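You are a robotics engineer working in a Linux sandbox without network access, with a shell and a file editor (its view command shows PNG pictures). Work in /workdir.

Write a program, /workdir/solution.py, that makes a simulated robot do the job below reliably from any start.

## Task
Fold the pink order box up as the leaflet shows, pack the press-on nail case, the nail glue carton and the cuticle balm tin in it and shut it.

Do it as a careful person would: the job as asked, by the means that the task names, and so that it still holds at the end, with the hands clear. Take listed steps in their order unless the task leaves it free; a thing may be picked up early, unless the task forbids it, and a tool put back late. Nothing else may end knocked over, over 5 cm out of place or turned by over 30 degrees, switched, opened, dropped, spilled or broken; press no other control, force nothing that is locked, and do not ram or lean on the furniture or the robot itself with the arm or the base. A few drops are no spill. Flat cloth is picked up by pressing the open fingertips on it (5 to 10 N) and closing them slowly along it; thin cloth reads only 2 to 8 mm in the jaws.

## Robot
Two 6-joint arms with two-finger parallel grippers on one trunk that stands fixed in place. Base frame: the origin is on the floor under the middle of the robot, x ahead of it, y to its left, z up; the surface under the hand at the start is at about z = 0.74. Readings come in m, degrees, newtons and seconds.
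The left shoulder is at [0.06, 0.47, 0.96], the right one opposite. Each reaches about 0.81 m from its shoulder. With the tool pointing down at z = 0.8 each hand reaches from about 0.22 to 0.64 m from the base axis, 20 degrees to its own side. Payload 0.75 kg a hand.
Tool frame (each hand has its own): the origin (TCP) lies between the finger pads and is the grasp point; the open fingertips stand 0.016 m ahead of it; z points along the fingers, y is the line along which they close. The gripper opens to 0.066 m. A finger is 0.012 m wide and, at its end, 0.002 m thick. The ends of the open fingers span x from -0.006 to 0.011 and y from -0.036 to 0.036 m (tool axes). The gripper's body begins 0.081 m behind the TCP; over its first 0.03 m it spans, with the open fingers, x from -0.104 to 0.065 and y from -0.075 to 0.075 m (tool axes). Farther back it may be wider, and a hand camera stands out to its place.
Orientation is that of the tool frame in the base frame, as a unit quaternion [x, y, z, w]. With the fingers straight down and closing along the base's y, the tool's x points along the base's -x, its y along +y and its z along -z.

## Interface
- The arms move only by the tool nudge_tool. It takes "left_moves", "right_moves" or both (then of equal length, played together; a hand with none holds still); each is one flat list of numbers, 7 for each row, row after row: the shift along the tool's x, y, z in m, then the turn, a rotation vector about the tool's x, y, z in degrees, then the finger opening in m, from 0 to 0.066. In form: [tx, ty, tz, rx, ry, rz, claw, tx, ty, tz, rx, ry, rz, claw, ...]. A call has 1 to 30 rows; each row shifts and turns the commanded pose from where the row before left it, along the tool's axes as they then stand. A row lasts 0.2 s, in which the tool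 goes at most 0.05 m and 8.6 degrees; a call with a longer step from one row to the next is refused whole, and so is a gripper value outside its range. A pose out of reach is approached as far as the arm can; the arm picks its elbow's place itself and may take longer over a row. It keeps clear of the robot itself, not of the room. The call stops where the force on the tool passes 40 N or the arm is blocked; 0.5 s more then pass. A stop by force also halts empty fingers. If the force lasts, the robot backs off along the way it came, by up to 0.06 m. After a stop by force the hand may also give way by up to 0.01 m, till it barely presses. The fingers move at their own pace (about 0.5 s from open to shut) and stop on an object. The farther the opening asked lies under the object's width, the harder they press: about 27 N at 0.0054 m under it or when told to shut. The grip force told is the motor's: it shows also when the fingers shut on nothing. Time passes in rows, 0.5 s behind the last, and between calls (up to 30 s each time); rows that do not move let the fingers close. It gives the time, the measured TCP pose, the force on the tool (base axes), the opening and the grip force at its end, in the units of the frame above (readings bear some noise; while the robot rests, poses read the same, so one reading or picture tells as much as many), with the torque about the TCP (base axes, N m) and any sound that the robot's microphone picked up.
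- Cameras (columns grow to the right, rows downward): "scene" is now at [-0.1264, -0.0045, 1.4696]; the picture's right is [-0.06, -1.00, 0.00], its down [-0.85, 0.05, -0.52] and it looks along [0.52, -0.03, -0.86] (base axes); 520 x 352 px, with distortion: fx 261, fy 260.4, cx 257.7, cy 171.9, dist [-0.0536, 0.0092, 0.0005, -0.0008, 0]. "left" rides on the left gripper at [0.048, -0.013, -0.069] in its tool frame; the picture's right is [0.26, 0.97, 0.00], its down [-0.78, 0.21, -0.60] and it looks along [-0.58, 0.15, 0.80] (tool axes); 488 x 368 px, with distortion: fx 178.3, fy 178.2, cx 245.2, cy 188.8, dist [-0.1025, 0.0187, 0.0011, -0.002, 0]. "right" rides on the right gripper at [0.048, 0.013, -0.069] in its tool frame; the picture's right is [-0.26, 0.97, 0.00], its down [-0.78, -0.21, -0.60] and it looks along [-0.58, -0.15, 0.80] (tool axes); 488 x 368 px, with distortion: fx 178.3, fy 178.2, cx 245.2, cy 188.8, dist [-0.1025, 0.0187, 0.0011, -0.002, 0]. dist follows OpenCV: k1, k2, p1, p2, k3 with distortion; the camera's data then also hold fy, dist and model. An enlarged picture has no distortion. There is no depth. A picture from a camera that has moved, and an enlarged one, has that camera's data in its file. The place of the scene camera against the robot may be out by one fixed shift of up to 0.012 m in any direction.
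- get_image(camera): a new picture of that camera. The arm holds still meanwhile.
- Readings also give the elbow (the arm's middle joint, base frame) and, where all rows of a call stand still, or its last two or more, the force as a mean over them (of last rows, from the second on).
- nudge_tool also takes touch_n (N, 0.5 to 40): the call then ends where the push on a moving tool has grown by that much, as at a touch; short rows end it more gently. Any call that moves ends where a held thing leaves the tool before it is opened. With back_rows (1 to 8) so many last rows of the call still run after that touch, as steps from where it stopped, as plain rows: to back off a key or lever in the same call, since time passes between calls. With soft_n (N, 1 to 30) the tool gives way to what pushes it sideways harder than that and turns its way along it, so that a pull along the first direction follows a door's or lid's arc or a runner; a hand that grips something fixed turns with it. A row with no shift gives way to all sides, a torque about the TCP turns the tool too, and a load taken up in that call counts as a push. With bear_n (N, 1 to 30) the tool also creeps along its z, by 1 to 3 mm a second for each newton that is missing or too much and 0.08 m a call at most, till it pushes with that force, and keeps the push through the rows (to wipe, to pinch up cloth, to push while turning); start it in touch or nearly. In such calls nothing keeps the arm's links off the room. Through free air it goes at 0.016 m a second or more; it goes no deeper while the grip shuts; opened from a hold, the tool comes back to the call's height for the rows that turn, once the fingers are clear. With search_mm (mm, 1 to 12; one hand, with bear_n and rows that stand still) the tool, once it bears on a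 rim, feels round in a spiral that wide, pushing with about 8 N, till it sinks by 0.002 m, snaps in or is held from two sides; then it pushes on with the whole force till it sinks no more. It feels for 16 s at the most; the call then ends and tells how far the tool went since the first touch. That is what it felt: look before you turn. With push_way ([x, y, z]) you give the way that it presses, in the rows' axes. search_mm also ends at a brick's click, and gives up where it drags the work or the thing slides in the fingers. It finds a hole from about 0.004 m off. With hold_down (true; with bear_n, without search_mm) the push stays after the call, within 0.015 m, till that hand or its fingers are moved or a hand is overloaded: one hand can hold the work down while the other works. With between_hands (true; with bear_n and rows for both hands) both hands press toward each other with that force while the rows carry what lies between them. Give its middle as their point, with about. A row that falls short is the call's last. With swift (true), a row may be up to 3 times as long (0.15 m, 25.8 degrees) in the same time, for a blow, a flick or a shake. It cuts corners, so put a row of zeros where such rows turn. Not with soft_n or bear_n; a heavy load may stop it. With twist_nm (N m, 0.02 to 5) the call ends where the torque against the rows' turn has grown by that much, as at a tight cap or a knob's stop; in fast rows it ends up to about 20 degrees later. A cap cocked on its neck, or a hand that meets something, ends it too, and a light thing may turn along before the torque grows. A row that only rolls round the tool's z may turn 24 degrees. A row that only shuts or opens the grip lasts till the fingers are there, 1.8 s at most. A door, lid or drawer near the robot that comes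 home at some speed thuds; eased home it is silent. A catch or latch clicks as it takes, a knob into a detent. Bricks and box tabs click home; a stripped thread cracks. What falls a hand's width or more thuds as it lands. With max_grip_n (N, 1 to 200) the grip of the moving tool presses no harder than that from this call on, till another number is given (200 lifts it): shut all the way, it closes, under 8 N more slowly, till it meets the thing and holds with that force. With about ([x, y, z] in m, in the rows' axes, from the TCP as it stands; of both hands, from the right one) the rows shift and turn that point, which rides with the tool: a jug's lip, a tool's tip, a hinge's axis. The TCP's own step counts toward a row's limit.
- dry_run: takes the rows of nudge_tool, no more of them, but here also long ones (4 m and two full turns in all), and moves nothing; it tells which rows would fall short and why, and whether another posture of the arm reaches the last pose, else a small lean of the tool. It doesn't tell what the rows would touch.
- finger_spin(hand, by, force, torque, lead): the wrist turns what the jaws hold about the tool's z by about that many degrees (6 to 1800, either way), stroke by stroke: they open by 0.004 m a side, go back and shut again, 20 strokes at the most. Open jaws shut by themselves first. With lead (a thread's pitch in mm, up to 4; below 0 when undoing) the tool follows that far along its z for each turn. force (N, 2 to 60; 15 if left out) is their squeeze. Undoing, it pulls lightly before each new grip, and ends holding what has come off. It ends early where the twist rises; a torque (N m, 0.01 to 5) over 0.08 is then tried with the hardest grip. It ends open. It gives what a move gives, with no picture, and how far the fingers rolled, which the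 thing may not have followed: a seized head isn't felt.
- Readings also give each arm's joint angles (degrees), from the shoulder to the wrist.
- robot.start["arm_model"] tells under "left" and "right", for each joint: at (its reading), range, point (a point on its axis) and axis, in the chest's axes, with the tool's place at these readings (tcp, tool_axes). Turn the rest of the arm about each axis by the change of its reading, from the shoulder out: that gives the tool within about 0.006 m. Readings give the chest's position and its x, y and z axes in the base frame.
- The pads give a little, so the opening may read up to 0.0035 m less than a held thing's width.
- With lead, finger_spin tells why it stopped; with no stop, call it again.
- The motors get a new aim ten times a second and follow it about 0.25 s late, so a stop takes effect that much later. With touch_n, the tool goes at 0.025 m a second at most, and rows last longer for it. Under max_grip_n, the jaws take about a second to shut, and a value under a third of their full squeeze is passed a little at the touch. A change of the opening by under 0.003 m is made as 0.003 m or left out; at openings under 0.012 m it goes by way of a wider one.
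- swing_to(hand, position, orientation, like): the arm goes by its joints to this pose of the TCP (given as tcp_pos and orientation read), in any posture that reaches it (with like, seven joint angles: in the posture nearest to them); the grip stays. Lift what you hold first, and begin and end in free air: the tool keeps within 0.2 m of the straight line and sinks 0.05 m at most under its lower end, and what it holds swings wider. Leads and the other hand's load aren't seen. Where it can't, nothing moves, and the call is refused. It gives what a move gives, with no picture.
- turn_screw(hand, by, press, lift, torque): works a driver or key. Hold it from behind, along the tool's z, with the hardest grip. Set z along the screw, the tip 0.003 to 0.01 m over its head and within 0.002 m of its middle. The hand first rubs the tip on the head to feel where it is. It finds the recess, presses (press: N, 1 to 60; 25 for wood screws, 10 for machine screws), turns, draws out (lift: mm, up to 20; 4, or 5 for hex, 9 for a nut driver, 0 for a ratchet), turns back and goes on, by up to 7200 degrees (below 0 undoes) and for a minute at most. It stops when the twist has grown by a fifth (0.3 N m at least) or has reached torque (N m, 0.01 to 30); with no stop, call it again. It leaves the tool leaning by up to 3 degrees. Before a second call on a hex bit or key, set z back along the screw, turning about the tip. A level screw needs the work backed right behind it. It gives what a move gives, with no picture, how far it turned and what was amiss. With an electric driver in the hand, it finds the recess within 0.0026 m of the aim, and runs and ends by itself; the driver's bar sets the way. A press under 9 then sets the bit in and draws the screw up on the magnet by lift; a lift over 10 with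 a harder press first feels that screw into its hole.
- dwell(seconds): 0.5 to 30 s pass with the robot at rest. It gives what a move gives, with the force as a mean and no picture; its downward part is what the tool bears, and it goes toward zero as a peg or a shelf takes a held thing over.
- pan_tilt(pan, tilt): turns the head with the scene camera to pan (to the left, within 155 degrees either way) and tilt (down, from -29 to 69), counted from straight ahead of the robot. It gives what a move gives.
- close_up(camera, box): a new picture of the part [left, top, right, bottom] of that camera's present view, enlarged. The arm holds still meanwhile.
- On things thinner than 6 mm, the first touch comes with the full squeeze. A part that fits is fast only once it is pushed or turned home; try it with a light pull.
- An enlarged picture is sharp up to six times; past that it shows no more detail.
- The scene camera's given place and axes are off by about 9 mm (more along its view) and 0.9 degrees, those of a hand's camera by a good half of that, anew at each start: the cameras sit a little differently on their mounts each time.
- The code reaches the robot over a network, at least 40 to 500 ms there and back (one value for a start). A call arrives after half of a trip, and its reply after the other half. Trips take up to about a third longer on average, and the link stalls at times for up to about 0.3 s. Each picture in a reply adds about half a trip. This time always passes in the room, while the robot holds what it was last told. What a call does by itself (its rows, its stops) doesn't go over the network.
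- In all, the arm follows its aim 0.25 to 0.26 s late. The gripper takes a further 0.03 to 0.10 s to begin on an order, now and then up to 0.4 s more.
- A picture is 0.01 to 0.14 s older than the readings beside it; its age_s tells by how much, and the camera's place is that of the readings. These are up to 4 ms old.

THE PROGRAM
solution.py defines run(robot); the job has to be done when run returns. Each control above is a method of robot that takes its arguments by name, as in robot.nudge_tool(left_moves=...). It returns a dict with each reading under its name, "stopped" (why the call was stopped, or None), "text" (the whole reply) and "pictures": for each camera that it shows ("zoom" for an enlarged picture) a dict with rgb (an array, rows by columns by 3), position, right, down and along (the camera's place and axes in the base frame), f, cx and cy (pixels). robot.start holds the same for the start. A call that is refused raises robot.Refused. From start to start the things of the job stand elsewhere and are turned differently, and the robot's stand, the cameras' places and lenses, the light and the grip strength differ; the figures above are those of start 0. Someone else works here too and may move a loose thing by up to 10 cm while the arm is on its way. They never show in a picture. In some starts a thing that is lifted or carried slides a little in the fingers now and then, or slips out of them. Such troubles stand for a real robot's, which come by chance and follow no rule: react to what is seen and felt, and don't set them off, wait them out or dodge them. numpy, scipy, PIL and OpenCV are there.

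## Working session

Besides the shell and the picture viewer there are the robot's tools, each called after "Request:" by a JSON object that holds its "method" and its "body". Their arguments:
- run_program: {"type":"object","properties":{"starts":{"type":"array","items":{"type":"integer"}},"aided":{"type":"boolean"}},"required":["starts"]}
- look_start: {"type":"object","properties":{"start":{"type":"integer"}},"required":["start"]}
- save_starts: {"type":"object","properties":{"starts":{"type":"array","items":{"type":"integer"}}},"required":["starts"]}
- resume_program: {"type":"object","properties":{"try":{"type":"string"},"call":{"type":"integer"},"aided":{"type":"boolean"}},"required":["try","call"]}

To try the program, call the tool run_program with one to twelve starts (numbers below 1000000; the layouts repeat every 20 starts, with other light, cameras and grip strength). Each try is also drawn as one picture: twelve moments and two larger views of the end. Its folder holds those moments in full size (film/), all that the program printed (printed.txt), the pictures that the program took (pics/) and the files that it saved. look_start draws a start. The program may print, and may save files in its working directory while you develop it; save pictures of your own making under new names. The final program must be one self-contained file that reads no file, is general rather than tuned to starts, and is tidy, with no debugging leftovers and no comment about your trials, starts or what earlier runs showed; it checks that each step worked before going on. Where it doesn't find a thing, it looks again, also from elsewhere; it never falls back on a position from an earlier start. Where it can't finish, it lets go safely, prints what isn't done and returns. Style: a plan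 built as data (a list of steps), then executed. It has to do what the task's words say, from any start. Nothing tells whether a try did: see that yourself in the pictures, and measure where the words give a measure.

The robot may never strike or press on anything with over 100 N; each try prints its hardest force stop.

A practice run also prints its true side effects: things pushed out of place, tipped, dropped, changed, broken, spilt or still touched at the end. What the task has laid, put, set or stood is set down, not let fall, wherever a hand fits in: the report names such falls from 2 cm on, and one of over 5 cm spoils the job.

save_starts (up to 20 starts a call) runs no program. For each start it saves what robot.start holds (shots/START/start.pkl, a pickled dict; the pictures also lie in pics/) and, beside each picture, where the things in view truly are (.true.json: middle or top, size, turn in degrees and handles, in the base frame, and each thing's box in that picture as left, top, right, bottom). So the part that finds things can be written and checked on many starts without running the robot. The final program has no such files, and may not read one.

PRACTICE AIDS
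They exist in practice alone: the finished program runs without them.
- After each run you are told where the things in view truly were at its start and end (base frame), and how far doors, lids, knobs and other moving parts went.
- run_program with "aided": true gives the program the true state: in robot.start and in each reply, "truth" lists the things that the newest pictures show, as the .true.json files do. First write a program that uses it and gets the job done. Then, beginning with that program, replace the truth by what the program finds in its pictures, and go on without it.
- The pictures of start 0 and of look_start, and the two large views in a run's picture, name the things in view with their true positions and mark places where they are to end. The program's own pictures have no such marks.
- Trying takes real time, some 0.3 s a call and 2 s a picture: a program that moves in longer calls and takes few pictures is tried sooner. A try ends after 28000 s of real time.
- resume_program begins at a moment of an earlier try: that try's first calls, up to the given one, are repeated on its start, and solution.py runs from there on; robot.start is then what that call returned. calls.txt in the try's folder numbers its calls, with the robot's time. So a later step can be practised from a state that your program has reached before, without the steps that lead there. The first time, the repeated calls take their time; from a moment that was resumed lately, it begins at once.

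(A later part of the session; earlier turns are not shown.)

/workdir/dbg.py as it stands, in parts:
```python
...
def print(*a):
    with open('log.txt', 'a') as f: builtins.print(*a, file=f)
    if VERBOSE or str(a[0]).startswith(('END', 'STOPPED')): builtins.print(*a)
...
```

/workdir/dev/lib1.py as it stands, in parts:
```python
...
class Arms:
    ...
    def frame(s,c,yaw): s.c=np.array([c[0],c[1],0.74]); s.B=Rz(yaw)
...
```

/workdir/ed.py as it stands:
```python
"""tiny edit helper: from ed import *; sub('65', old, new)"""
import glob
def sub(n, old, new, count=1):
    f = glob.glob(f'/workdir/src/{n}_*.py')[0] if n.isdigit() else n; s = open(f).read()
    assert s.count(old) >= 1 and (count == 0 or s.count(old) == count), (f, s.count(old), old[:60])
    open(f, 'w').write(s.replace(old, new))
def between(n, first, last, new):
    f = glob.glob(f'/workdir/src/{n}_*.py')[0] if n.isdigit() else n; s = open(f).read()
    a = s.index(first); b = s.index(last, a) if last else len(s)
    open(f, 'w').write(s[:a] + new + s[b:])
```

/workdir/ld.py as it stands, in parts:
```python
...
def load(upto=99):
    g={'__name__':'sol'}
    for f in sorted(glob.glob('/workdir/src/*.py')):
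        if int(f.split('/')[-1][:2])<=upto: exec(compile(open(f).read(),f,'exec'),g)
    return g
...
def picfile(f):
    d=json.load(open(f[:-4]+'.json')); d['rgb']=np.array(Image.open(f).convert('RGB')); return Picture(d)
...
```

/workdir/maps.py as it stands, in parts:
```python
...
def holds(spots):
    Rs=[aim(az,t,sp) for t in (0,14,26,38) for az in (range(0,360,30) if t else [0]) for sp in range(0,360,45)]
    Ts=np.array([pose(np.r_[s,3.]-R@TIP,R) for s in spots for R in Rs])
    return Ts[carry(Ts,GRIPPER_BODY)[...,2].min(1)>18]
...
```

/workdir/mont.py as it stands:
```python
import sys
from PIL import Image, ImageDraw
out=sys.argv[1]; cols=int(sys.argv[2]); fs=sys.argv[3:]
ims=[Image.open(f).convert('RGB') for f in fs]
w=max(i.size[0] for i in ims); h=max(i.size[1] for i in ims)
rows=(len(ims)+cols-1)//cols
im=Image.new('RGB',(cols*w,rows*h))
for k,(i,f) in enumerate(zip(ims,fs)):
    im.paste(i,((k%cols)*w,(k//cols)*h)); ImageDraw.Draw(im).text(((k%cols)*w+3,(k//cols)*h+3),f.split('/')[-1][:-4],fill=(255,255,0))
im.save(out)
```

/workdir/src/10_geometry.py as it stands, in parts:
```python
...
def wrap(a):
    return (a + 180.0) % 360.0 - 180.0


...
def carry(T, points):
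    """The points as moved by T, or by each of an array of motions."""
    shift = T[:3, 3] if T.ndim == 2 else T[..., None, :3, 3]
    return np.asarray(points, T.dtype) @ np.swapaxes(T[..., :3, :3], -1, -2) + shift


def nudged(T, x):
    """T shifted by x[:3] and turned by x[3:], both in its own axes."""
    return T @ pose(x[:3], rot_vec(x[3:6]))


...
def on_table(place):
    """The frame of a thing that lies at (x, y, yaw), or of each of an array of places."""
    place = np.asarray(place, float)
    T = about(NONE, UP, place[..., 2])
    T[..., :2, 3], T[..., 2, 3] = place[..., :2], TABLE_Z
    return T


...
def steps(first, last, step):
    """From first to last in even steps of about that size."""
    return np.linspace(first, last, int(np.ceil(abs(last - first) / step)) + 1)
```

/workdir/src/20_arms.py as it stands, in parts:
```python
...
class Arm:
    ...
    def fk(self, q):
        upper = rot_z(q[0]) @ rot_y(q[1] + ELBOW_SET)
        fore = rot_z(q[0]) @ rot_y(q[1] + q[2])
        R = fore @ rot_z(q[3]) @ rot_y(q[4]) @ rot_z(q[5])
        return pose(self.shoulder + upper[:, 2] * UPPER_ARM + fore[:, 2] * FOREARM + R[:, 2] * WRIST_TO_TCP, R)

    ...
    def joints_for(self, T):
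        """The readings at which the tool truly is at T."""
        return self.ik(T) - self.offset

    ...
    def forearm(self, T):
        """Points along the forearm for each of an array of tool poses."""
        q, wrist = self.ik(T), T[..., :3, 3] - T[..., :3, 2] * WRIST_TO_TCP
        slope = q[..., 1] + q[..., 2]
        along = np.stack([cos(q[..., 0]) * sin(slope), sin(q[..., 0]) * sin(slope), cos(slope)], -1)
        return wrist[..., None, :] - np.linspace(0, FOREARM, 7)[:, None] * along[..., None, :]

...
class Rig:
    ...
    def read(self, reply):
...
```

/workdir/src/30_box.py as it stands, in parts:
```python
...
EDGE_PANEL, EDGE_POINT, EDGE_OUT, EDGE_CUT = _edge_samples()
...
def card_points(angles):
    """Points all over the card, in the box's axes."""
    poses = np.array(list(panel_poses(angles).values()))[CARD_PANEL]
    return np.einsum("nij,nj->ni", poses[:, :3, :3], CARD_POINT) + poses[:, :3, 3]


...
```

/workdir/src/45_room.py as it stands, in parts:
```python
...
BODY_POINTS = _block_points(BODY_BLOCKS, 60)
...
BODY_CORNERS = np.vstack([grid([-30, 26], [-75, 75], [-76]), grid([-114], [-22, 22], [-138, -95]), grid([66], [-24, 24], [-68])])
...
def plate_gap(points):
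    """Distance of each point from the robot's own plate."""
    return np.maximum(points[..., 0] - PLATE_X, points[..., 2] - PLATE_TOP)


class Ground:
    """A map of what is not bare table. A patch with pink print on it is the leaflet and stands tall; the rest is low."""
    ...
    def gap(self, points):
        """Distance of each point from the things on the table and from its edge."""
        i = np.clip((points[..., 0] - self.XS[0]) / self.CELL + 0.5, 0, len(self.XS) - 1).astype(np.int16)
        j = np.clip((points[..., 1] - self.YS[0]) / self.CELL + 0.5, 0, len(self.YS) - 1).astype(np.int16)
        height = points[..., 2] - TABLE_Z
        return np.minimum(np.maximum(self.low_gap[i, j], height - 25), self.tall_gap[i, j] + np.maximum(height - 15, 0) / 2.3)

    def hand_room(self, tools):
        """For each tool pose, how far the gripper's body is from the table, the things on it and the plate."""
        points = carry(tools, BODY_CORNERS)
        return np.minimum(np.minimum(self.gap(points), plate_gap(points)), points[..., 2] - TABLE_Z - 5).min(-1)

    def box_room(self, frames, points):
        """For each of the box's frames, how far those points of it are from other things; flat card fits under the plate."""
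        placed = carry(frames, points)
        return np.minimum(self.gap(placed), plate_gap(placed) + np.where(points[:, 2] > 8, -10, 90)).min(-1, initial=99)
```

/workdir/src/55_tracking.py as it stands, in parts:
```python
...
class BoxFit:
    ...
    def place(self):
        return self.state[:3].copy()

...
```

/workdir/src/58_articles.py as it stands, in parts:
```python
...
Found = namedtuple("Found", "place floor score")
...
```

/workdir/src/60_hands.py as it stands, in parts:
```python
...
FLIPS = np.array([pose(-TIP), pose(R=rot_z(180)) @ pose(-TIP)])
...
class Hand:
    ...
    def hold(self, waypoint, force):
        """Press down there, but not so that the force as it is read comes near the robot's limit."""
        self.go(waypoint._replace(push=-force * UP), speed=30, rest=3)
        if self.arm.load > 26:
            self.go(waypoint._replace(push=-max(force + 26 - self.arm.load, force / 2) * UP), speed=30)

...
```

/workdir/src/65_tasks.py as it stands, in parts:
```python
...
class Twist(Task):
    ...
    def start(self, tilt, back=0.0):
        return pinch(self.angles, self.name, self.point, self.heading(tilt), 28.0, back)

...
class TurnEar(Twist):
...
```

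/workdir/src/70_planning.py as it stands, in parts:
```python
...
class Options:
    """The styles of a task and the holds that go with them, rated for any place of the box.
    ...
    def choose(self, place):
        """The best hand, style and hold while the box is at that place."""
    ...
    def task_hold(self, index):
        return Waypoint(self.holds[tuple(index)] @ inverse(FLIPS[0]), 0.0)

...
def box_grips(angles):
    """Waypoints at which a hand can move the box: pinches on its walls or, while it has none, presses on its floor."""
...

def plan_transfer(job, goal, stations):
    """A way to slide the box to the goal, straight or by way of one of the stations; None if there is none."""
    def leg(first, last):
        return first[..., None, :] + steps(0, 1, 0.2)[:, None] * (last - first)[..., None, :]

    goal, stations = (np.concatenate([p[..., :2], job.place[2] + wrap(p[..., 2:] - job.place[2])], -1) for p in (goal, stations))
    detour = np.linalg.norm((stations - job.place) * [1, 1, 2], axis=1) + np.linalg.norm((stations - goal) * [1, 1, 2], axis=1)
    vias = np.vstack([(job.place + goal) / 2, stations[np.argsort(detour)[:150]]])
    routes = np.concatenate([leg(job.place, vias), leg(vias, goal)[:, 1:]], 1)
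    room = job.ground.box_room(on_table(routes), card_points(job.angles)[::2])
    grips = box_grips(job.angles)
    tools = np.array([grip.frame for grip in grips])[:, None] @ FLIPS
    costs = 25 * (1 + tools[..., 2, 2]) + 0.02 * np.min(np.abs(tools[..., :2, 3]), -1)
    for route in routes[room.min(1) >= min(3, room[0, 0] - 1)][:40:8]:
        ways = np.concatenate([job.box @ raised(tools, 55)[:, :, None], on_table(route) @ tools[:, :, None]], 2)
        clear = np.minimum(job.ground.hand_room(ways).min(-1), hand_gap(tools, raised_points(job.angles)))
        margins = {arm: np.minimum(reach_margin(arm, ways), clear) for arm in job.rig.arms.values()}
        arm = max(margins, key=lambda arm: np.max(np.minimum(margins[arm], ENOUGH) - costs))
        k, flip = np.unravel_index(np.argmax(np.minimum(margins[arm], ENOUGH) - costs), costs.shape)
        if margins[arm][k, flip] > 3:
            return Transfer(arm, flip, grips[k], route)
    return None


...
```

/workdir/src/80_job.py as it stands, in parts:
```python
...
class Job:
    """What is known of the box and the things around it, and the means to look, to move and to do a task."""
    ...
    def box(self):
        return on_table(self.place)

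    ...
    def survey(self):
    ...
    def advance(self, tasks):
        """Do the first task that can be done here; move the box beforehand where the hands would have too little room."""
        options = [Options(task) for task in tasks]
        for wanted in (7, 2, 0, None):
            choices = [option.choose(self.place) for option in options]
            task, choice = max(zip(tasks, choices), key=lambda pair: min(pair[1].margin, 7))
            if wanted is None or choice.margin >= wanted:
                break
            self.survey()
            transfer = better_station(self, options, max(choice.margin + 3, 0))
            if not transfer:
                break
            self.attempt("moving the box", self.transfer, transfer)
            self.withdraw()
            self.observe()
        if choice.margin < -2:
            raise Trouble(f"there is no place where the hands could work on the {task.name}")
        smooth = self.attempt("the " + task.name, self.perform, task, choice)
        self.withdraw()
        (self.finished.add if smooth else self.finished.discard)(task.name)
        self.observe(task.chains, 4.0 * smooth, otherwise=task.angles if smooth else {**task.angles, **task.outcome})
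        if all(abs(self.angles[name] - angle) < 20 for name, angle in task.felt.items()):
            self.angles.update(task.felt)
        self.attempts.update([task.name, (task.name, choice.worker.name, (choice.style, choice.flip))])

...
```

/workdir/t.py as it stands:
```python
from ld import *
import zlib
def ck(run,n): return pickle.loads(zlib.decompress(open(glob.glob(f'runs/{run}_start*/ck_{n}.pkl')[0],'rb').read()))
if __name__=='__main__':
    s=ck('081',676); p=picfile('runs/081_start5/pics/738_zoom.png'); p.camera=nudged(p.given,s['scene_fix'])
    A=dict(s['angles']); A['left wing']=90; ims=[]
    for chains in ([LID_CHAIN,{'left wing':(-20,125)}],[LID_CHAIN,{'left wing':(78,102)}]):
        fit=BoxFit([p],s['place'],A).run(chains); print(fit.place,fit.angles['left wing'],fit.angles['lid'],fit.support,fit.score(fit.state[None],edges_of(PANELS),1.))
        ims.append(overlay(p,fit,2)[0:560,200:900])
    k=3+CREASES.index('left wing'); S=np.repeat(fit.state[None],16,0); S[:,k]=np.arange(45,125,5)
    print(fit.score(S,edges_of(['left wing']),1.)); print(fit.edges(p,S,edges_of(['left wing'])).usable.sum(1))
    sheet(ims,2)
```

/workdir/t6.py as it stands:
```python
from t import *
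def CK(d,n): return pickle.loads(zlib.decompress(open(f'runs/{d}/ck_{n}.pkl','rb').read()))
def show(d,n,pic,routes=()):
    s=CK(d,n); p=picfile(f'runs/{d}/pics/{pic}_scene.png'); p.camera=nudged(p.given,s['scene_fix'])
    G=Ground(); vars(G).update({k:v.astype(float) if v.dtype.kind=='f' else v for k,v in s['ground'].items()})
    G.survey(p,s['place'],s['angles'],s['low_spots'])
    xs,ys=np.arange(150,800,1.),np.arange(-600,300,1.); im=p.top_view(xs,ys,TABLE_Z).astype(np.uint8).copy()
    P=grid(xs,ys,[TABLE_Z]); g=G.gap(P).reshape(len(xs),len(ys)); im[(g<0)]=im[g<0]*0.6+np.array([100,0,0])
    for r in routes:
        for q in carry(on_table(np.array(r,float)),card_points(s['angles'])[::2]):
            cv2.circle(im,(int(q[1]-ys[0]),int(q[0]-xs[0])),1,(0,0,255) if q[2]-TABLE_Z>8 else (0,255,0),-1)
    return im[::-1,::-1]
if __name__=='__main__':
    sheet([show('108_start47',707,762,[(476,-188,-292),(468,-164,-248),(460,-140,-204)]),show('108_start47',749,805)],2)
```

View /workdir/v/m.png

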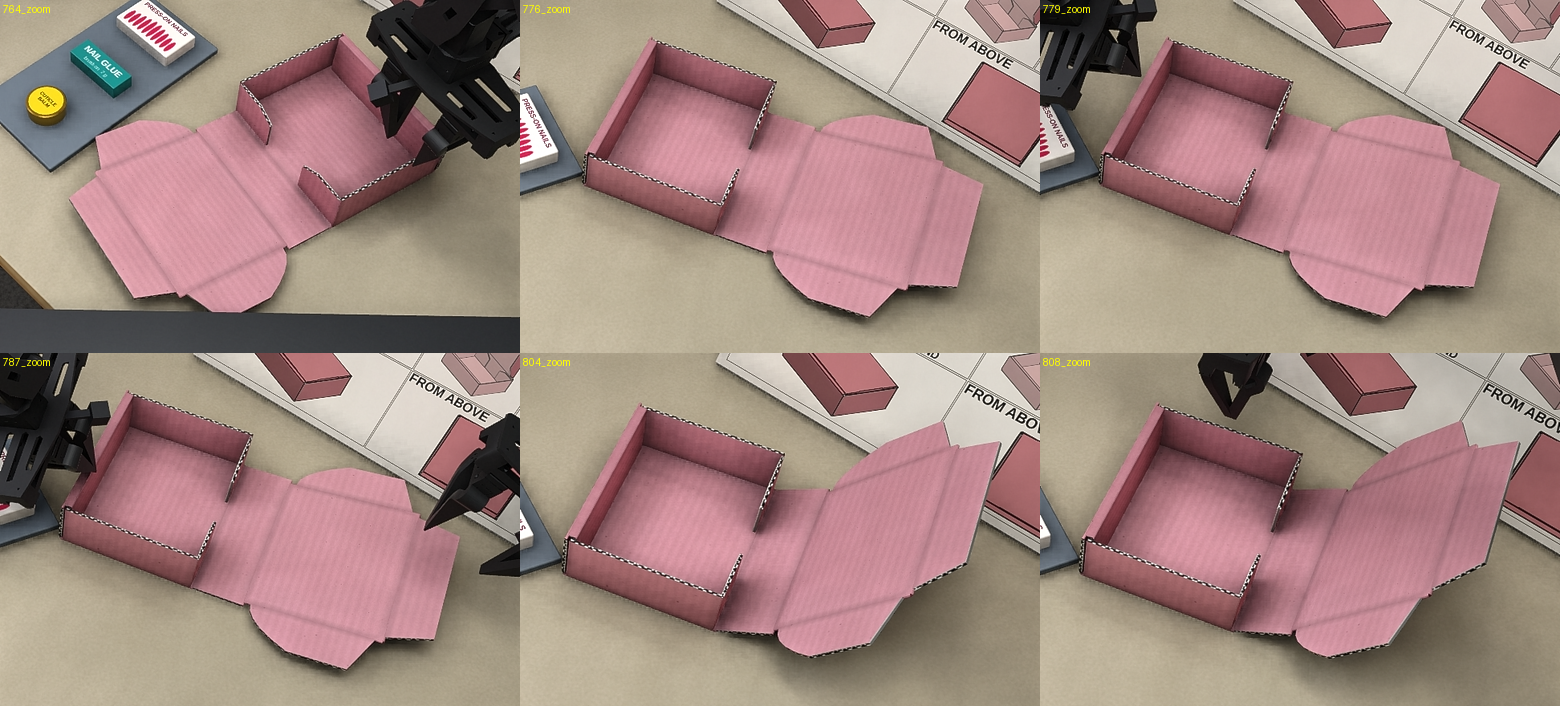

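```bash
cd /workdir && cat > t7.py <<'E'
from t6 import *
d,n,pic='108_start47',707,762
s=CK(d,n); p=picfile(f'runs/{d}/pics/{pic}_scene.png'); p.camera=nudged(p.given,s['scene_fix'])
G=Ground(); vars(G).update({k:v.astype(float) if v.dtype.kind=='f' else v for k,v in s['ground'].items()})
G.survey(p,s['place'],s['angles'],s['low_spots'])
a,b,c=np.array([(412,-204,-328),(476,-188,-292),(460,-140,-204)],float)
for st in (0.2,0.05):
    r=np.vstack([a+steps(0,1,st)[:,None]*(b-a),b+steps(0,1,st)[1:,None]*(c-b)])
    print(G.box_room(on_table(r),card_points(s['angles'])[::2]), G.box_room(on_table(r),card_points(s['angles'])))
E
python3 t7.py; sed -n 1,99p src/70_planning.py
```

```text
[13.7 12.6 10.3  7.4  8.5 13.8  7.5  4.  11.  25.  14. ] [11.  12.6 10.3  7.4  8.5 13.8  6.5  2.2 11.  25.  14. ]
[13.7 13.1 12.7 12.5 12.6 12.8 13.2 11.7 10.3  9.3  8.4  7.8  7.4  7.3  7.5  7.9  8.5  9.5 10.6 12.1 13.8 10.5  8.8  7.9  7.5  8.7  5.  -5.   4.   4.1  5.8  9.1 11.
 14.  21.  25.  25.  25.  21.  18.  14. ] [11.  13.1 12.7 12.5 12.6 12.8 13.2 11.7 10.3  9.3  8.4  7.8  7.4  7.3  7.5  7.9  8.5  9.5 10.6 12.1 13.8  9.8  7.   6.   6.5  8.7  4.9 -5.   2.2  3.4  5.8  9.1 11.
 14.  21.  25.  25.  23.5 21.  18.  14. ]
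# ---------------------------------------------------------------- planning

Choice = namedtuple("Choice", "margin worker holder style flip hold")
Transfer = namedtuple("Transfer", "arm flip grip route")
NO_CHOICE = Choice(-99.0, None, None, None, None, None)
ENOUGH = 16.0


def reach_margin(arm, tools, spin=True):
    """How far (a degree counting as 2 mm) the arm stays from its limits along each row of tool poses."""
    q = arm.joints_for(tools)
    jump = np.abs(np.diff(q, axis=-2)).max((-1, -2), initial=0)
    return 2 * arm.slack(q, spin).min(-1) - 99 * (jump > 130)


class Options:
    """The styles of a task and the holds that go with them, rated for any place of the box.

    A margin is the least room, in millimetres, that is left to anything that must not be met."""

    def __init__(self, task):
        self.task, self.job = task, task.job
        ways = {style: task.way(*style) for style in task.styles}
        self.variants = [(style, flip) for style in task.styles for flip in (0, 1)]
        self.tools = np.array([[w.frame @ FLIPS[flip] for w in ways[style]] for style, flip in self.variants])
        self.openings = [w.opening for w in ways[task.styles[0]]]
        self.pushes = np.array([w.push for w in ways[task.styles[0]]])
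        shapes = [raised_points({**task.angles, **w.angles}) for w in ways[task.styles[0]]]
        gaps = [hand_gap(self.tools[:, k], shape) - 3 + task.allowance for k, shape in enumerate(shapes)]
        if task.among_walls:
            gaps += [10 + 2 * hand_gap(self.tools[:, k], shape, self.openings[k]) for k, shape in enumerate(shapes)]
        self.fetches = np.array([[w.frame @ FLIPS[flip] for w in task.fetch(*style)] for style, flip in self.variants])
        self.fit = {arm: np.min(gaps, 0) for arm in self.job.rig.arms.values()}
        for arm in self.fit if self.fetches.size else ():
            self.fit[arm] = np.min([self.fit[arm], reach_margin(arm, self.fetches), self.job.ground.hand_room(self.fetches).min(1)], 0)
        swept = np.unique(np.round(np.vstack(shapes + [raised_points(task.angles)]) / 8), axis=0) * 8
        self.outline = np.vstack([card_points(task.angles)[:len(EDGE_POINT) // 2:2], swept[::5]])
        self.costs = np.array([0.15 * abs(style[0]) for style, _ in self.variants])
        if task.holds is not None:
            self.rate_holds(np.vstack(shapes), raised_points(task.angles), raised_points({**task.angles, **task.outcome}))

    def fetch_room(self, box):
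        if not self.fetches.size:
            return 99.0
        opening = self.task.fetch(*self.task.styles[0])[0].opening
        return 14 + 2 * hand_gap(self.fetches, carry(box, raised_points(self.task.angles)), opening).min(1)

    def rate_holds(self, during, before, after):
        """Keep the holds that stay clear of the card, and find how far each is from the working hand."""
        holds = self.task.holds @ FLIPS[0]
        if holds[0, 0, 2, 3] > WALL:
            during, before, after = (points[points[:, 2] > WALL + 5] for points in (during, before, after))
        during = during[np.unique(np.round(during / 10), axis=0, return_index=True)[1]]
        clear = np.minimum(hand_gap(holds, during, 0), hand_gap(raised(holds, 35), np.vstack([before, after]), 0))
        clear = np.minimum(4 + 1.5 * clear, carry(holds, BODY_CORNERS)[..., 2].min(-1) - 10)
        keep = clear.max(1) > min(8, clear.max() - 4)
        self.holds, self.pairs = holds[keep], []
        for tools in self.tools:
            points = np.vstack([carry(T, np.vstack([BODY_CORNERS, hand_points(opening)[::7]])) for T, opening in zip(tools, self.openings)])
            self.pairs.append(np.minimum(hand_gap(self.holds, points, 0) - 12, clear[keep]) + self.task.allowance)
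        self.pairs = np.array(self.pairs)
        levers = self.tools[:, None, :, :3, 3] - carry(self.holds[:, 0], [TIP])
        twists = np.abs(np.cross(levers, self.pushes)[..., 2]).max(-1)
        self.hold_costs = 0.015 * twists[..., None] + 8 * (1 + self.holds[..., 2, 2])

    def work_margins(self, arm, boxes):
        """For each frame of the box and each variant."""
        tools = boxes[:, None, None] @ self.tools
        margins = np.minimum(reach_margin(arm, tools), self.fit[arm])
        live = margins > -5
        tips = np.array([[TIP + side * (opening / 2 + 3) * Y for side in (-1, 1)] for opening in self.openings])
        tips = np.einsum("mnij,nkj->mnki", tools[live][..., :3, :3], tips) + tools[live][..., None, :3, 3]
        room = np.minimum(self.job.ground.hand_room(tools[live]), self.job.ground.gap(tips).min(-1) + 8)
        margins[live] = np.minimum(margins[live], room.min(-1))
        return margins

    def rough_margins(self, boxes):
        """For each frame of the box about the best margin, and no less."""
        best = np.full(len(boxes), -99.0)
        for worker, holder in itertools.permutations(self.job.rig.arms.values()):
            margins = self.work_margins(worker, boxes)
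            live = margins.max(1) > -5
            if self.task.holds is not None and live.any():
                reach = reach_margin(holder, (boxes[live, None] @ self.holds[:, 0])[:, :, None], spin=False)
                margins[live] = np.minimum(margins[live], np.stack([np.minimum(reach, pair).max(1) for pair in self.pairs.max(2)], 1))
            best = np.maximum(best, margins.max(1))
        return best

    def choose(self, place):
        """The best hand, style and hold while the box is at that place."""
        box, ground, ranked = on_table(place), self.job.ground, []
        room = np.minimum(8 + ground.box_room(box, self.outline[self.outline[:, 2] > 8]), self.fetch_room(box))
        for worker, holder in itertools.permutations(self.job.rig.arms.values()):
            work = np.minimum(self.work_margins(worker, box[None])[0], room)
            costs = self.costs + [2 * self.job.attempts[self.task.name, worker.name, variant] for variant in self.variants]
            if self.task.holds is None:
                ranked += [(min(margin, ENOUGH) + 0.05 * margin - cost, Choice(margin, worker, None, *variant, None))
                           for margin, cost, variant in zip(work, costs, self.variants)]
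                continue
```

```bash
cd /workdir && cat > e.py <<'E'
from ed import *
between('70','''def plan_transfer(job, goal, stations):''','''    grips = box_grips(job.angles)
''','''def clear_routes(job, goal, stations):
    """Ways to slide the box to the goal, straight or by way of one of the stations, the best first.

    They keep a good distance from other things, except where the box sets out and arrives."""
    def leg(first, last):
        return first[..., None, :] + steps(0, 1, 0.05)[:, None] * (last - first)[..., None, :]

    goal, stations = (np.concatenate([p[..., :2], job.place[2] + wrap(p[..., 2:] - job.place[2])], -1) for p in (goal, stations))
    detour = np.linalg.norm((stations - job.place) * [1, 1, 2], axis=1) + np.linalg.norm((stations - goal) * [1, 1, 2], axis=1)
    vias = np.vstack([(job.place + goal) / 2, stations[np.argsort(detour)[:900:5]]])
    routes = np.concatenate([leg(job.place, vias), leg(vias, goal)[:, 1:]], 1)
    room = job.ground.box_room(on_table(routes), card_points(job.angles)[:len(EDGE_POINT) // 2])
    travel = np.linalg.norm(np.diff(routes, axis=1, prepend=routes[:, :1]) * [1, 1, 2], axis=-1).cumsum(1)
    wanted = np.minimum(room[:, :1] + 0.12 * travel, room[:, -1:] + 0.12 * (travel[:, -1:] - travel))
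    lack = np.max(np.minimum(wanted - 2, 12) - room, 1, initial=0)
    order = np.argsort(travel[:, -1] + 25 * lack)
    return routes[order[lack[order] < 4], ::4]


def plan_transfer(job, goal, stations):
    """The hand, grip and route by which to slide the box to the goal; None if there are none."""
    grips = box_grips(job.angles)
''')
sub('70','''routes[room.min(1) >= min(3, room[0, 0] - 1)][:40:8]''','''clear_routes(job, goal, stations)[:30:6]''')
E
python3 e.py; sed -n 140,172p src/70_planning.py | grep -n "grips = box" ; grep -n "body" runs/108_start46/log.txt | cut -c1-400; cat tp.py; cat src/20_arms.py | sed -n 1,100p
```

```text
18:    grips = box_grips(job.angles)
19:    grips = box_grips(job.angles)
20:   # 408 ["left hand out of reach, approached as far as the arm can: row 4 (row 4: the arm would meet the robot's body; short by 0.006 m and 1.0 degrees)"]
24:   # 424 ["left hand out of reach, approached as far as the arm can: row 5 (row 5: the arm would meet the robot's body; short by 0.005 m and 1.0 degrees)"]
"""offline planner test: python3 tp.py starts..."""
from ld import *
import ld, zlib
G=ld.load(); globals().update({k:v for k,v in G.items() if not k.startswith('__')})
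class R:
    Refused=KeyError
def getjob(n,ck=None):
    st=pickle.load(open(f'shots/{n%20}/start.pkl','rb')); r=R(); r.start=st; job=Job(r)
    f=ck or min(glob.glob(f'runs/0[67]*_start{n}/ck_5?.pkl')); s=pickle.loads(zlib.decompress(open(f,'rb').read()))
    for k,v in s.pop('arms').items(): vars(job.rig.arms[k]).update(v)
    vars(job.ground).update({k: v.astype(float) if v.dtype.kind=='f' else v for k,v in s.pop('ground').items()})
    job.place,job.angles,job.scene_fix=s['place'],s['angles'],s['scene_fix']
    p=Picture(st['pictures']['scene'])
    job.found={a.name:match_article(p,a,np.array([480.,0]),480,8,3.) for a in ARTICLES}
    return job
def sim(n):
    job=getjob(n); packed=set(); out=[f'{n}: {job.place}']; line=[]
    def arts(job): return [Pack(job,a) for a in ARTICLES if a.name not in packed][:1]
    def transfer(tr): job.place=tr.route[-1]; line.append(f'>>{tr.arm.name[0]}{job.place.round().astype(int).tolist()}'.replace(' ',''))
    def perform(task,c):
        line.append(f"{''.join(w[0] for w in task.name.split())}:{c.worker.name[0].upper()}{c.style[0]}m{c.margin:.0f}"); job.angles.update(task.outcome); packed.add(task.name)
        if task.name=='front wall': job.rig.clicks=2
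        if isinstance(task,Pack): job.found[task.name]=Found(np.r_[job.place[:2],0],3,1)
    job.transfer,job.perform=transfer,perform; job.survey=job.observe=job.withdraw=lambda *a,**k:0
    for step in PLAN:
        line[:]=[]; t0=time.time()
        try: job.complete(step._replace(tasks=arts) if 'pack' in step.goal else step)
        except Trouble as e: out.append(' '.join(line)+' STOP '+str(e)); break
        out.append(' '.join(line)+(' %.0fs'%(time.time()-t0) if time.time()-t0>15 else ''))
    print(' | '.join(out),flush=True)
if __name__=='__main__':
    for n in sys.argv[1:]: sim(int(n))
# ---------------------------------------------------------------- arms

UPPER_ARM, ELBOW_SET, FOREARM, WRIST_TO_TCP = np.hypot(60.0, 300.0), np.degrees(np.arctan2(60, 300)), 300.0, 199.7
TIP = np.array([4.0, 0.0, 15.5])
JOINT_LAG = np.array([0.12, 0.55, 0.42, 0.2, 0.17, 0.13])
JOINT_SAG = np.array([0.0, 0.9, 0.45, 0.0, 0.0, 0.0])
JOINT_SPRING = np.array([65.0, 265.0, 227.0, 60.0, 60.0, 30.0])  # N m a radian
CAMERA_MOUNT = {"left": pose([47.8, -12.7, -69.3], rot_vec([-31.16, -23.98, 72.44])),
                "right": pose([47.8, 12.7, -69.3], rot_vec([-25.67, -33.40, 100.81]))}


class Arm:
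    """One arm: its kinematics, the errors of its joint readings and the pose it was last told."""

    def __init__(self, name):
        self.name = name
        self.shoulder = np.array([60.0, -470.0 * SIDES[name], 960.0])
        self.offset, self.mount = np.zeros(6), CAMERA_MOUNT[name]
        self.sag, self.lead, self.push = JOINT_SAG, np.zeros(6), NONE
        self.q = self.goal = self.told = None
        self.opening, self.gap, self.squeeze, self.load = OPEN, OPEN, 0.0, 0.0

    def fk(self, q):
        upper = rot_z(q[0]) @ rot_y(q[1] + ELBOW_SET)
        fore = rot_z(q[0]) @ rot_y(q[1] + q[2])
        R = fore @ rot_z(q[3]) @ rot_y(q[4]) @ rot_z(q[5])
        return pose(self.shoulder + upper[:, 2] * UPPER_ARM + fore[:, 2] * FOREARM + R[:, 2] * WRIST_TO_TCP, R)

    def ik(self, T):
        """Joint angles for one pose or for an array of poses."""
        x, y, z = np.moveaxis(T[..., :3, 3] - T[..., :3, 2] * WRIST_TO_TCP - self.shoulder, -1, 0)
        bend = np.arccos(np.clip((x * x + y * y + z * z - UPPER_ARM ** 2 - FOREARM ** 2) / (2 * UPPER_ARM * FOREARM), -1, 1))
        up = np.arctan2(np.hypot(x, y), z) - np.arctan2(FOREARM * np.sin(bend), UPPER_ARM + FOREARM * np.cos(bend))
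        turn, slope = np.arctan2(y, x)[..., None], (up + bend)[..., None]
        out = np.cos(turn) * T[..., 0, :3] + np.sin(turn) * T[..., 1, :3]
        v = np.cos(turn) * T[..., 1, :3] - np.sin(turn) * T[..., 0, :3]
        u, w = np.cos(slope) * out - np.sin(slope) * T[..., 2, :3], np.sin(slope) * out + np.cos(slope) * T[..., 2, :3]
        wrist = [np.arctan2(v[..., 2], u[..., 2]), np.arccos(np.clip(w[..., 2], -1, 1)), np.arctan2(w[..., 1], -w[..., 0])]
        return np.degrees(np.stack([turn[..., 0], up, bend, *wrist], -1)) + [0, -ELBOW_SET, ELBOW_SET, 0, 0, 0]

    def joints_for(self, T):
        """The readings at which the tool truly is at T."""
        return self.ik(T) - self.offset

    @staticmethod
    def slack(q, spin=True):
        """Degrees left to the nearest joint limit or awkward posture."""
        q = np.moveaxis(q, -1, 0)
        return np.min([68 - q[1], q[1] + 60, (q[2] - 24) / 2, 160 - q[2], 120 - abs(q[3]), q[4] - 12, 122 - q[4],
                       172 - spin * abs(q[5])], 0)

    def forearm(self, T):
        """Points along the forearm for each of an array of tool poses."""
        q, wrist = self.ik(T), T[..., :3, 3] - T[..., :3, 2] * WRIST_TO_TCP
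        slope = q[..., 1] + q[..., 2]
        along = np.stack([cos(q[..., 0]) * sin(slope), sin(q[..., 0]) * sin(slope), cos(slope)], -1)
        return wrist[..., None, :] - np.linspace(0, FOREARM, 7)[:, None] * along[..., None, :]

    def levers(self, q):
        """Metres that the fingertips go for a radian of each joint."""
        tips = [carry(self.fk(q + e), TIP) for e in np.vstack([np.zeros(6), 0.01 * np.eye(6)])]
        return (np.array(tips[1:]) - tips[0]) / 1000 / np.radians(0.01)

    def give(self, way):
        """Millimetres that the fingertips yield that way for each newton."""
        return 1000 * np.sum((self.levers(self.goal) @ way) ** 2 / JOINT_SPRING)

    def command(self, q, opening, push):
        """The pose to tell the arm next, so that it comes to q and presses with that force."""
        wind_up = np.degrees(self.levers(q) @ push / JOINT_SPRING) if np.any(push) else 0
        self.lead = np.clip(self.lead + 8 * (q - self.goal), -JOINT_LAG, JOINT_LAG)
        self.goal, self.opening, self.push = q, opening, push
        self.told = self.fk(q - self.sag + self.lead + wind_up)
        return self.told

    def forget_command(self):
        """Take the measured pose as the commanded one, as the robot does at the start and after a stop."""
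        self.told, self.goal, self.lead, self.sag, self.push = self.fk(self.q), self.q, np.zeros(6), JOINT_SAG, NONE

    @property
    def tool(self):
        """Where the tool truly is."""
        return self.fk(self.q + self.offset)

    @property
    def target(self):
        """Where the tool was last meant to be."""
        return self.fk(self.goal + self.offset)


class Rig:
    """Both arms, moved in joint space with their friction and sag made up for."""

    def __init__(self, robot):
        self.robot, self.clicks = robot, 0
        self.arms = {name: Arm(name) for name in SIDES}
        self.read(robot.start)
        for arm in self.arms.values():
            arm.forget_command()
```

```bash
cd /workdir && python3 - <<'E'
s=open('src/70_planning.py').read().replace("    grips = box_grips(job.angles)\n    grips = box_grips(job.angles)\n","    grips = box_grips(job.angles)\n"); open('src/70_planning.py','w').write(s)
E
grep -n "PLATE" src/10_geometry.py; sed -n 100,185p src/20_arms.py; cat > t8.py <<'E'
from t6 import *
class R: Refused=KeyError
def job_of(d,n):
    s=CK(d,n); r=R(); r.start=pickle.load(open('shots/0/start.pkl','rb')); job=Job(r)
    for k,v in s.pop('arms').items(): vars(job.rig.arms[k]).update(v)
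    vars(job.ground).update({k: v.astype(float) if v.dtype.kind=='f' else v for k,v in s.pop('ground').items()})
    s.pop('overview'); job.found={k:Found(*v) for k,v in s.pop('found').items()}; job.rig.clicks=s.pop('clicks'); vars(job).update(s); return job
if __name__=='__main__':
  for d,n in (('108_start46',414),('108_start48',398)):
    job=job_of(d,n); c=Options(TurnEar(job,'left','front')).choose(job.place); T=job.box@c.hold.frame@FLIPS[0]
    print(c.margin,c.hold.frame[:3,3],T[:3,3],T[:3,2]*10,T[:3,0]*10,plate_gap(carry(T,BODY_CORNERS)),plate_gap(carry(T,BODY_POINTS)).min(),plate_gap(c.holder.forearm(T)),c.holder.joints_for(T))
    T2=c.holder.fk(c.holder.joints_for(T)); print(plate_gap(carry(T2,BODY_CORNERS)))
E
python3 t8.py
```

```text
20:PLATE_X, PLATE_TOP = 180.0, 836.0

    def read(self, reply):
        self.clicks += " ".join(re.findall(r"heard:.*", reply["text"])).count("click")
        for name, arm in self.arms.items():
            R = Rotation.from_quat(reply[name + "_orientation"]).as_matrix()
            arm.q = arm.ik(pose(np.array(reply[name + "_tcp_pos"]) * 1000, R))
            arm.gap, arm.squeeze = reply[name + "_opening"] * 1000, reply[name + "_grasp_force"]
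            arm.load = np.linalg.norm(reply[name + "_force"])
        return reply

    def anchor(self, arm, T=None):
        """Tell the arm as an absolute pose what it was last told, or else T."""
        if T is not None:
            arm.told, arm.goal, arm.lead, arm.sag, arm.push = T, arm.ik(T), np.zeros(6), JOINT_SAG, NONE
        try:
            self.read(self.robot.swing_to(hand=arm.name, position=list(arm.told[:3, 3] / 1000),
                                          orientation=list(Rotation.from_matrix(arm.told[:3, :3]).as_quat())))
        except self.robot.Refused:
            arm.forget_command()

    def send(self, tracks, **options):
        """One call with a row for each (joints, opening, push); tells how many rows were run.

        Card that leaves the fingers stops the robot, but is no reason to give up."""
        states, moves = {arm: [dict(vars(arm))] for arm in tracks}, {arm.name + "_moves": [] for arm in tracks}
        for arm, track in tracks.items():
            for row in track:
                shift = inverse(arm.told) @ arm.command(*row)
                moves[arm.name + "_moves"] += [float(value) for value in (*shift[:3, 3] / 1000, *turn_of(shift[:3, :3]), row[1] / 1000)]
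                states[arm].append(dict(vars(arm)))
        try:
            reply = self.robot.nudge_tool(**moves, **options)
        except self.robot.Refused as refusal:
            reply = {"stopped": f"refused: {refusal}"}
        why = reply["stopped"] or ("out of reach" if "short" in reply["text"] else "")
        count = int(re.search(r"row (\d+)", why).group(1)) if "left the tool" in why else len(track) * (not why)
        for arm in tracks:
            vars(arm).update(states[arm][count])
        if "text" in reply:
            self.read(reply)
        for arm in self.arms.values() if why else ():
            self.anchor(arm) if count else arm.forget_command()
        if not count:
            raise Trouble(f"a move was stopped: {why}")
        return count

    def play(self, tracks, rest=0, **options):
        """Run {arm: [(joints, opening, push), ...]}, and then so many rows at rest."""
        first, count = 0, max(len(track) for track in tracks.values()) + rest
        tracks = {arm: list(track) + [track[-1]] * (count - len(track)) for arm, track in tracks.items()}
        while first < count:
            first += self.send({arm: track[first:first + 30] for arm, track in tracks.items()}, **options)

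    @staticmethod
    def track(arm, waypoints, speed, by_joints=False):
        """Rows that lead through the waypoints (true pose, opening, push) at about that speed (mm a second)."""
        track, A, qa, opening, push = [], arm.target, arm.goal, arm.opening, arm.push
        for B, new_opening, new_push in waypoints:
            qb = arm.joints_for(B)
            if arm.slack(qb) < min(-3, arm.slack(qa)):
                raise Trouble(f"the {arm.name} hand cannot reach {B[:3, 3].round()}")
            needs = [np.linalg.norm(B[:3, 3] - A[:3, 3]) / (0.2 * speed), np.linalg.norm(turn_of(A[:3, :3].T @ B[:3, :3])) / 6,
                     np.linalg.norm(new_push - push) / 3, by_joints * np.linalg.norm((qb - qa) / [3.5, 3.5, 4, 5, 5, 6])]
            for t in steps(0, max(needs) + 1e-6, 1)[1:] / (max(needs) + 1e-6):
                q = qa + (qb - qa) * t if by_joints else arm.joints_for(blend(A, B, t))
                track.append((q, opening + (new_opening - opening) * t, push + (new_push - push) * t))
            A, qa, opening, push = B, qb, new_opening, new_push
        return track

    def grip(self, arm, opening, **options):
        self.play({arm: [(arm.goal, opening, arm.push)]}, rest=4, **options)
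        return arm.gap

    def dwell(self, seconds):
        self.read(self.robot.dwell(seconds=seconds))

    def settle(self, arm, tolerance=1.0):
        """In free air: trim the command until the tool is where it was meant to be."""
        for _ in range(4):
            if np.linalg.norm(arm.tool[:3, 3] - arm.target[:3, 3]) < tolerance:
                break
            miss = np.clip(arm.goal - arm.q, -2, 2)
            lead = np.clip(arm.lead + 12 * miss, -JOINT_LAG, JOINT_LAG)
            arm.sag = np.clip(arm.sag - 0.8 * miss * (lead * arm.lead > 0), JOINT_SAG - 1.2, JOINT_SAG + 1.2)
            arm.lead = lead
            self.play({arm: [(arm.goal, arm.opening, arm.push)]}, rest=1)
4.0 [  50. -145.    3.] [218.2 -59.1 758.5] [-0.9 -2.2 -9.7] [ 9.9  1.1 -1.2] [  5.9  25.7  61.2  81.   65.6  23.9  74.8  33.1 106.6 113. ] 5.949356669507324 [116.3 143.4 170.5 197.6 224.7 251.8 278.9] [-72.   48.6  74.4  -8.9  44.1 112.6]
[  3.6  13.4  59.5  63.   52.4  10.8  63.3  21.7 100.4 101.5]
4.0 [  50. -145.    3.] [231.5 -70.7 758.5] [-0.8 -2.3 -9.7] [ 9.8  1.7 -1.2] [ 14.   42.5  68.8  97.3  65.6  23.9  74.8  33.1 117.  126.1] 13.989251918137313 [116.3 141.5 166.6 191.8 217.  242.1 267.3] [-68.9  50.8  69.2 -12.7  48.5 105.8]
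[ 14.6  49.   68.9 103.4  67.9  26.4  78.1  36.6 118.8 129.8]
```

```bash
cd /workdir && cat > e.py <<'E'
from ed import *
sub('45','np.minimum(self.gap(points), plate_gap(points)), points','np.minimum(self.gap(points), plate_gap(points) - 10), points')
sub('70','''        self.hold_costs = 0.015 * twists[..., None] + 8 * (1 + self.holds[..., 2, 2])
''','''        tried = [self.job.attempts[self.task.name, spot_of(self.task_hold((k, 0)))] for k in range(len(self.holds))]
        self.hold_costs = (0.015 * twists + 2 * np.array(tried))[..., None] + 8 * (1 + self.holds[..., 2, 2])
''')
sub('70','''class Options:
''','''def spot_of(hold):
    return hold and tuple(np.round(hold.frame[:2, 3] / 10))


class Options:
''')
sub('80','''(choice.style, choice.flip))])''','''(choice.style, choice.flip)), (task.name, spot_of(choice.hold))])''')
E
python3 e.py; cat src/58_articles.py; ls runs/108_start48/pics | grep "png" | awk -F_ '$1>995' | sort -n | tr '\n' ' '; sed -n 978,1020p runs/108_start48/calls.txt | awk '{print $1,$2,$4}' | tr '\n' ';'
```

```text
# ---------------------------------------------------------------- the articles

ARTICLE_HEIGHT, BOARD_HEIGHT = 17.0, 8.0
Article = namedtuple("Article", "name length width hue least mark depth slot")
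Found = namedtuple("Found", "place floor score")

# hue weighs red, green and blue; mark is the outline of what has that hue, depth how far down that reaches.
ARTICLES = [
    Article("press-on nail case", 80, 45, (1, -1, 0), 0.27, grid([-32, 32], [-10, 10]), 0.0, (-30, 2, 90)),
    Article("nail glue carton", 70, 26, (-1, 0.5, 0.5), 0.5, grid([-35, 35], [-13, 13]), ARTICLE_HEIGHT, (34, 20, 0)),
    Article("cuticle balm tin", 42, 42, (0.3, 0.7, -1), 0.62, [21 * rot_z(a)[:2, 0] for a in range(0, 360, 20)], ARTICLE_HEIGHT, (29, -22, 90))]


def match_article(picture, article, middle, reach, floor, step):
    """The best place for the article within reach of the middle, if it stood that far above the table."""
    top, half = TABLE_Z + floor + ARTICLE_HEIGHT, int(68 / step)
    around = np.arange(-half - int(reach / step), half + int(reach / step) + 1) * step
    view = picture.top_view(middle[0] + around, middle[1] + around, top)
    blurred = cv2.GaussianBlur(view, (0, 0), (1.0 if article.depth else 2.5) / step)
    hue = blurred @ np.array(article.hue, np.float32) / np.maximum(blurred.mean(2), 35)
    votes, eye = np.clip((hue - article.least) / 0.15, -1, 1), picture.camera[:3, 3]
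    foot = (eye[:2] - middle[:2]) * article.depth / (eye[2] - top)
    best = Found(None, floor, 0.0)
    for yaw in np.arange(0, 180, 2 * step) if article.length > article.width else [0]:
        corners = np.array(article.mark) @ rot_z(yaw)[:2, :2].T
        outline = np.round((np.vstack([corners, corners + foot])[:, ::-1] / step + half) * 16).astype(np.int32)
        shape = cv2.fillConvexPoly(np.zeros((2 * half + 1,) * 2, np.float32), cv2.convexHull(outline), 1.0, shift=4)
        rim = cv2.dilate(shape, cv2.getStructuringElement(cv2.MORPH_ELLIPSE, (2 * int(7 / step) + 1,) * 2)) - shape
        score = cv2.matchTemplate(votes, (shape / shape.sum() - rim / rim.sum()) / 2, cv2.TM_CCORR)
        i, j = np.unravel_index(score.argmax(), score.shape)
        if score[i, j] > best.score:
            best = Found(np.array([middle[0] + around[i + half], middle[1] + around[j + half], yaw]), floor, float(score[i, j]))
    return best


def face_article(picture, article, found):
    """The place of an article whose print was found, from the edges of its top."""
    half = np.array([article.length, article.width, 0]) / 2
    out = np.repeat([X, -X, Y, -Y], 9, 0)
    points = out * half + np.cross(UP, out) * half * np.tile(np.linspace(-0.8, 0.8, 9), 4)[:, None]
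    points[:, 2] = found.floor + ARTICLE_HEIGHT
    nearby = on_table(found.place) @ on_table(grid(steps(-5, 5, 1), steps(-12, 12, 1), steps(-4, 4, 1)))
    nearby[:, 2, 3] = TABLE_Z
    green = picture.rgb[..., 1].astype(np.float32)
    contrast = picture.at_points(green, carry(nearby, points - 1.5 * out)) - picture.at_points(green, carry(nearby, points + 1.5 * out))
    best = nearby[np.clip(contrast, -30, 60).sum(1).argmax()]
    return found._replace(place=np.r_[best[:2, 3], heading_of(best[:, 0])])


def stands_on_board(picture, place):
    """The board is bluish and the table is not."""
    ring = carry(on_table(place), [52 * rot_z(a)[:, 0] for a in range(0, 360, 10)])
    red, _, blue = picture.at_points(picture.rgb.astype(np.float32), ring[None])[0].T
    return np.mean(blue > 0.98 * red) > 0.4
1000_zoom.png 1001_zoom.png 1002_scene.png 1003_zoom.png 1004_zoom.png 1007_zoom.png 1008_zoom.png 1035_zoom.png 1036_zoom.png 1037_zoom.png 1038_scene.png 1039_zoom.png 1040_zoom.png 1041_scene.png 1043_zoom.png 1056_zoom.png 1059_zoom.png 1060_zoom.png 1074_zoom.png 1075_zoom.png 1076_zoom.png 1077_scene.png 1078_zoom.png 1079_zoom.png 1080_scene.png 1081_zoom.png 1084_zoom.png 1085_zoom.png 1108_zoom.png 1109_zoom.png 1110_zoom.png 1111_zoom.png 1112_scene.png 1113_zoom.png 1116_zoom.png 1125_zoom.png 1158_zoom.png 978 2122.3 close_up;979 2122.4 get_image;980 2131.9 nudge_tool;981 2131.9 close_up;982 2133.9 nudge_tool;983 2135.1 nudge_tool;984 2136.8 nudge_tool;985 2139.8 nudge_tool;986 2140.5 nudge_tool;987 2141.5 nudge_tool;988 2142.5 nudge_tool;989 2143.4 nudge_tool;990 2145.2 nudge_tool;991 2146.7 nudge_tool;992 2153.3 nudge_tool;993 2154.1 swing_to;994 2154.2 close_up;995 2161.3 nudge_tool;996 2162.6 nudge_tool;997 2162.7 close_up;998 2163.3 close_up;999 2164.7 nudge_tool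;1000 2165.6 nudge_tool;1001 2166.6 nudge_tool;1002 2167.9 nudge_tool;1003 2168.9 nudge_tool;1004 2169.9 nudge_tool;1005 2170.8 nudge_tool;1006 2171.8 nudge_tool;1007 2178.1 nudge_tool;1008 2178.8 nudge_tool;1009 2185.4 nudge_tool;1010 2187.4 nudge_tool;1011 2188.2 swing_to;1012 2188.2 close_up;1013 2188.9 close_up;1014 2189.1 close_up;1015 2189.3 get_image;1016 2189.4 close_up;1017 2189.7 close_up;1018 2189.7 get_image;1019 2189.8 close_up;1020 2196.6 nudge_tool;
```

```bash
cd /workdir && P=runs/108_start48/pics; python3 mont.py v/m.png 4 $P/1035_zoom.png $P/1039_zoom.png $P/1040_zoom.png $P/1043_zoom.png $P/1059_zoom.png $P/1060_zoom.png $P/1074_zoom.png $P/1079_zoom.png $P/1108_zoom.png $P/1109_zoom.png $P/1110_zoom.png $P/1111_zoom.png
```

```text
(no output)
```

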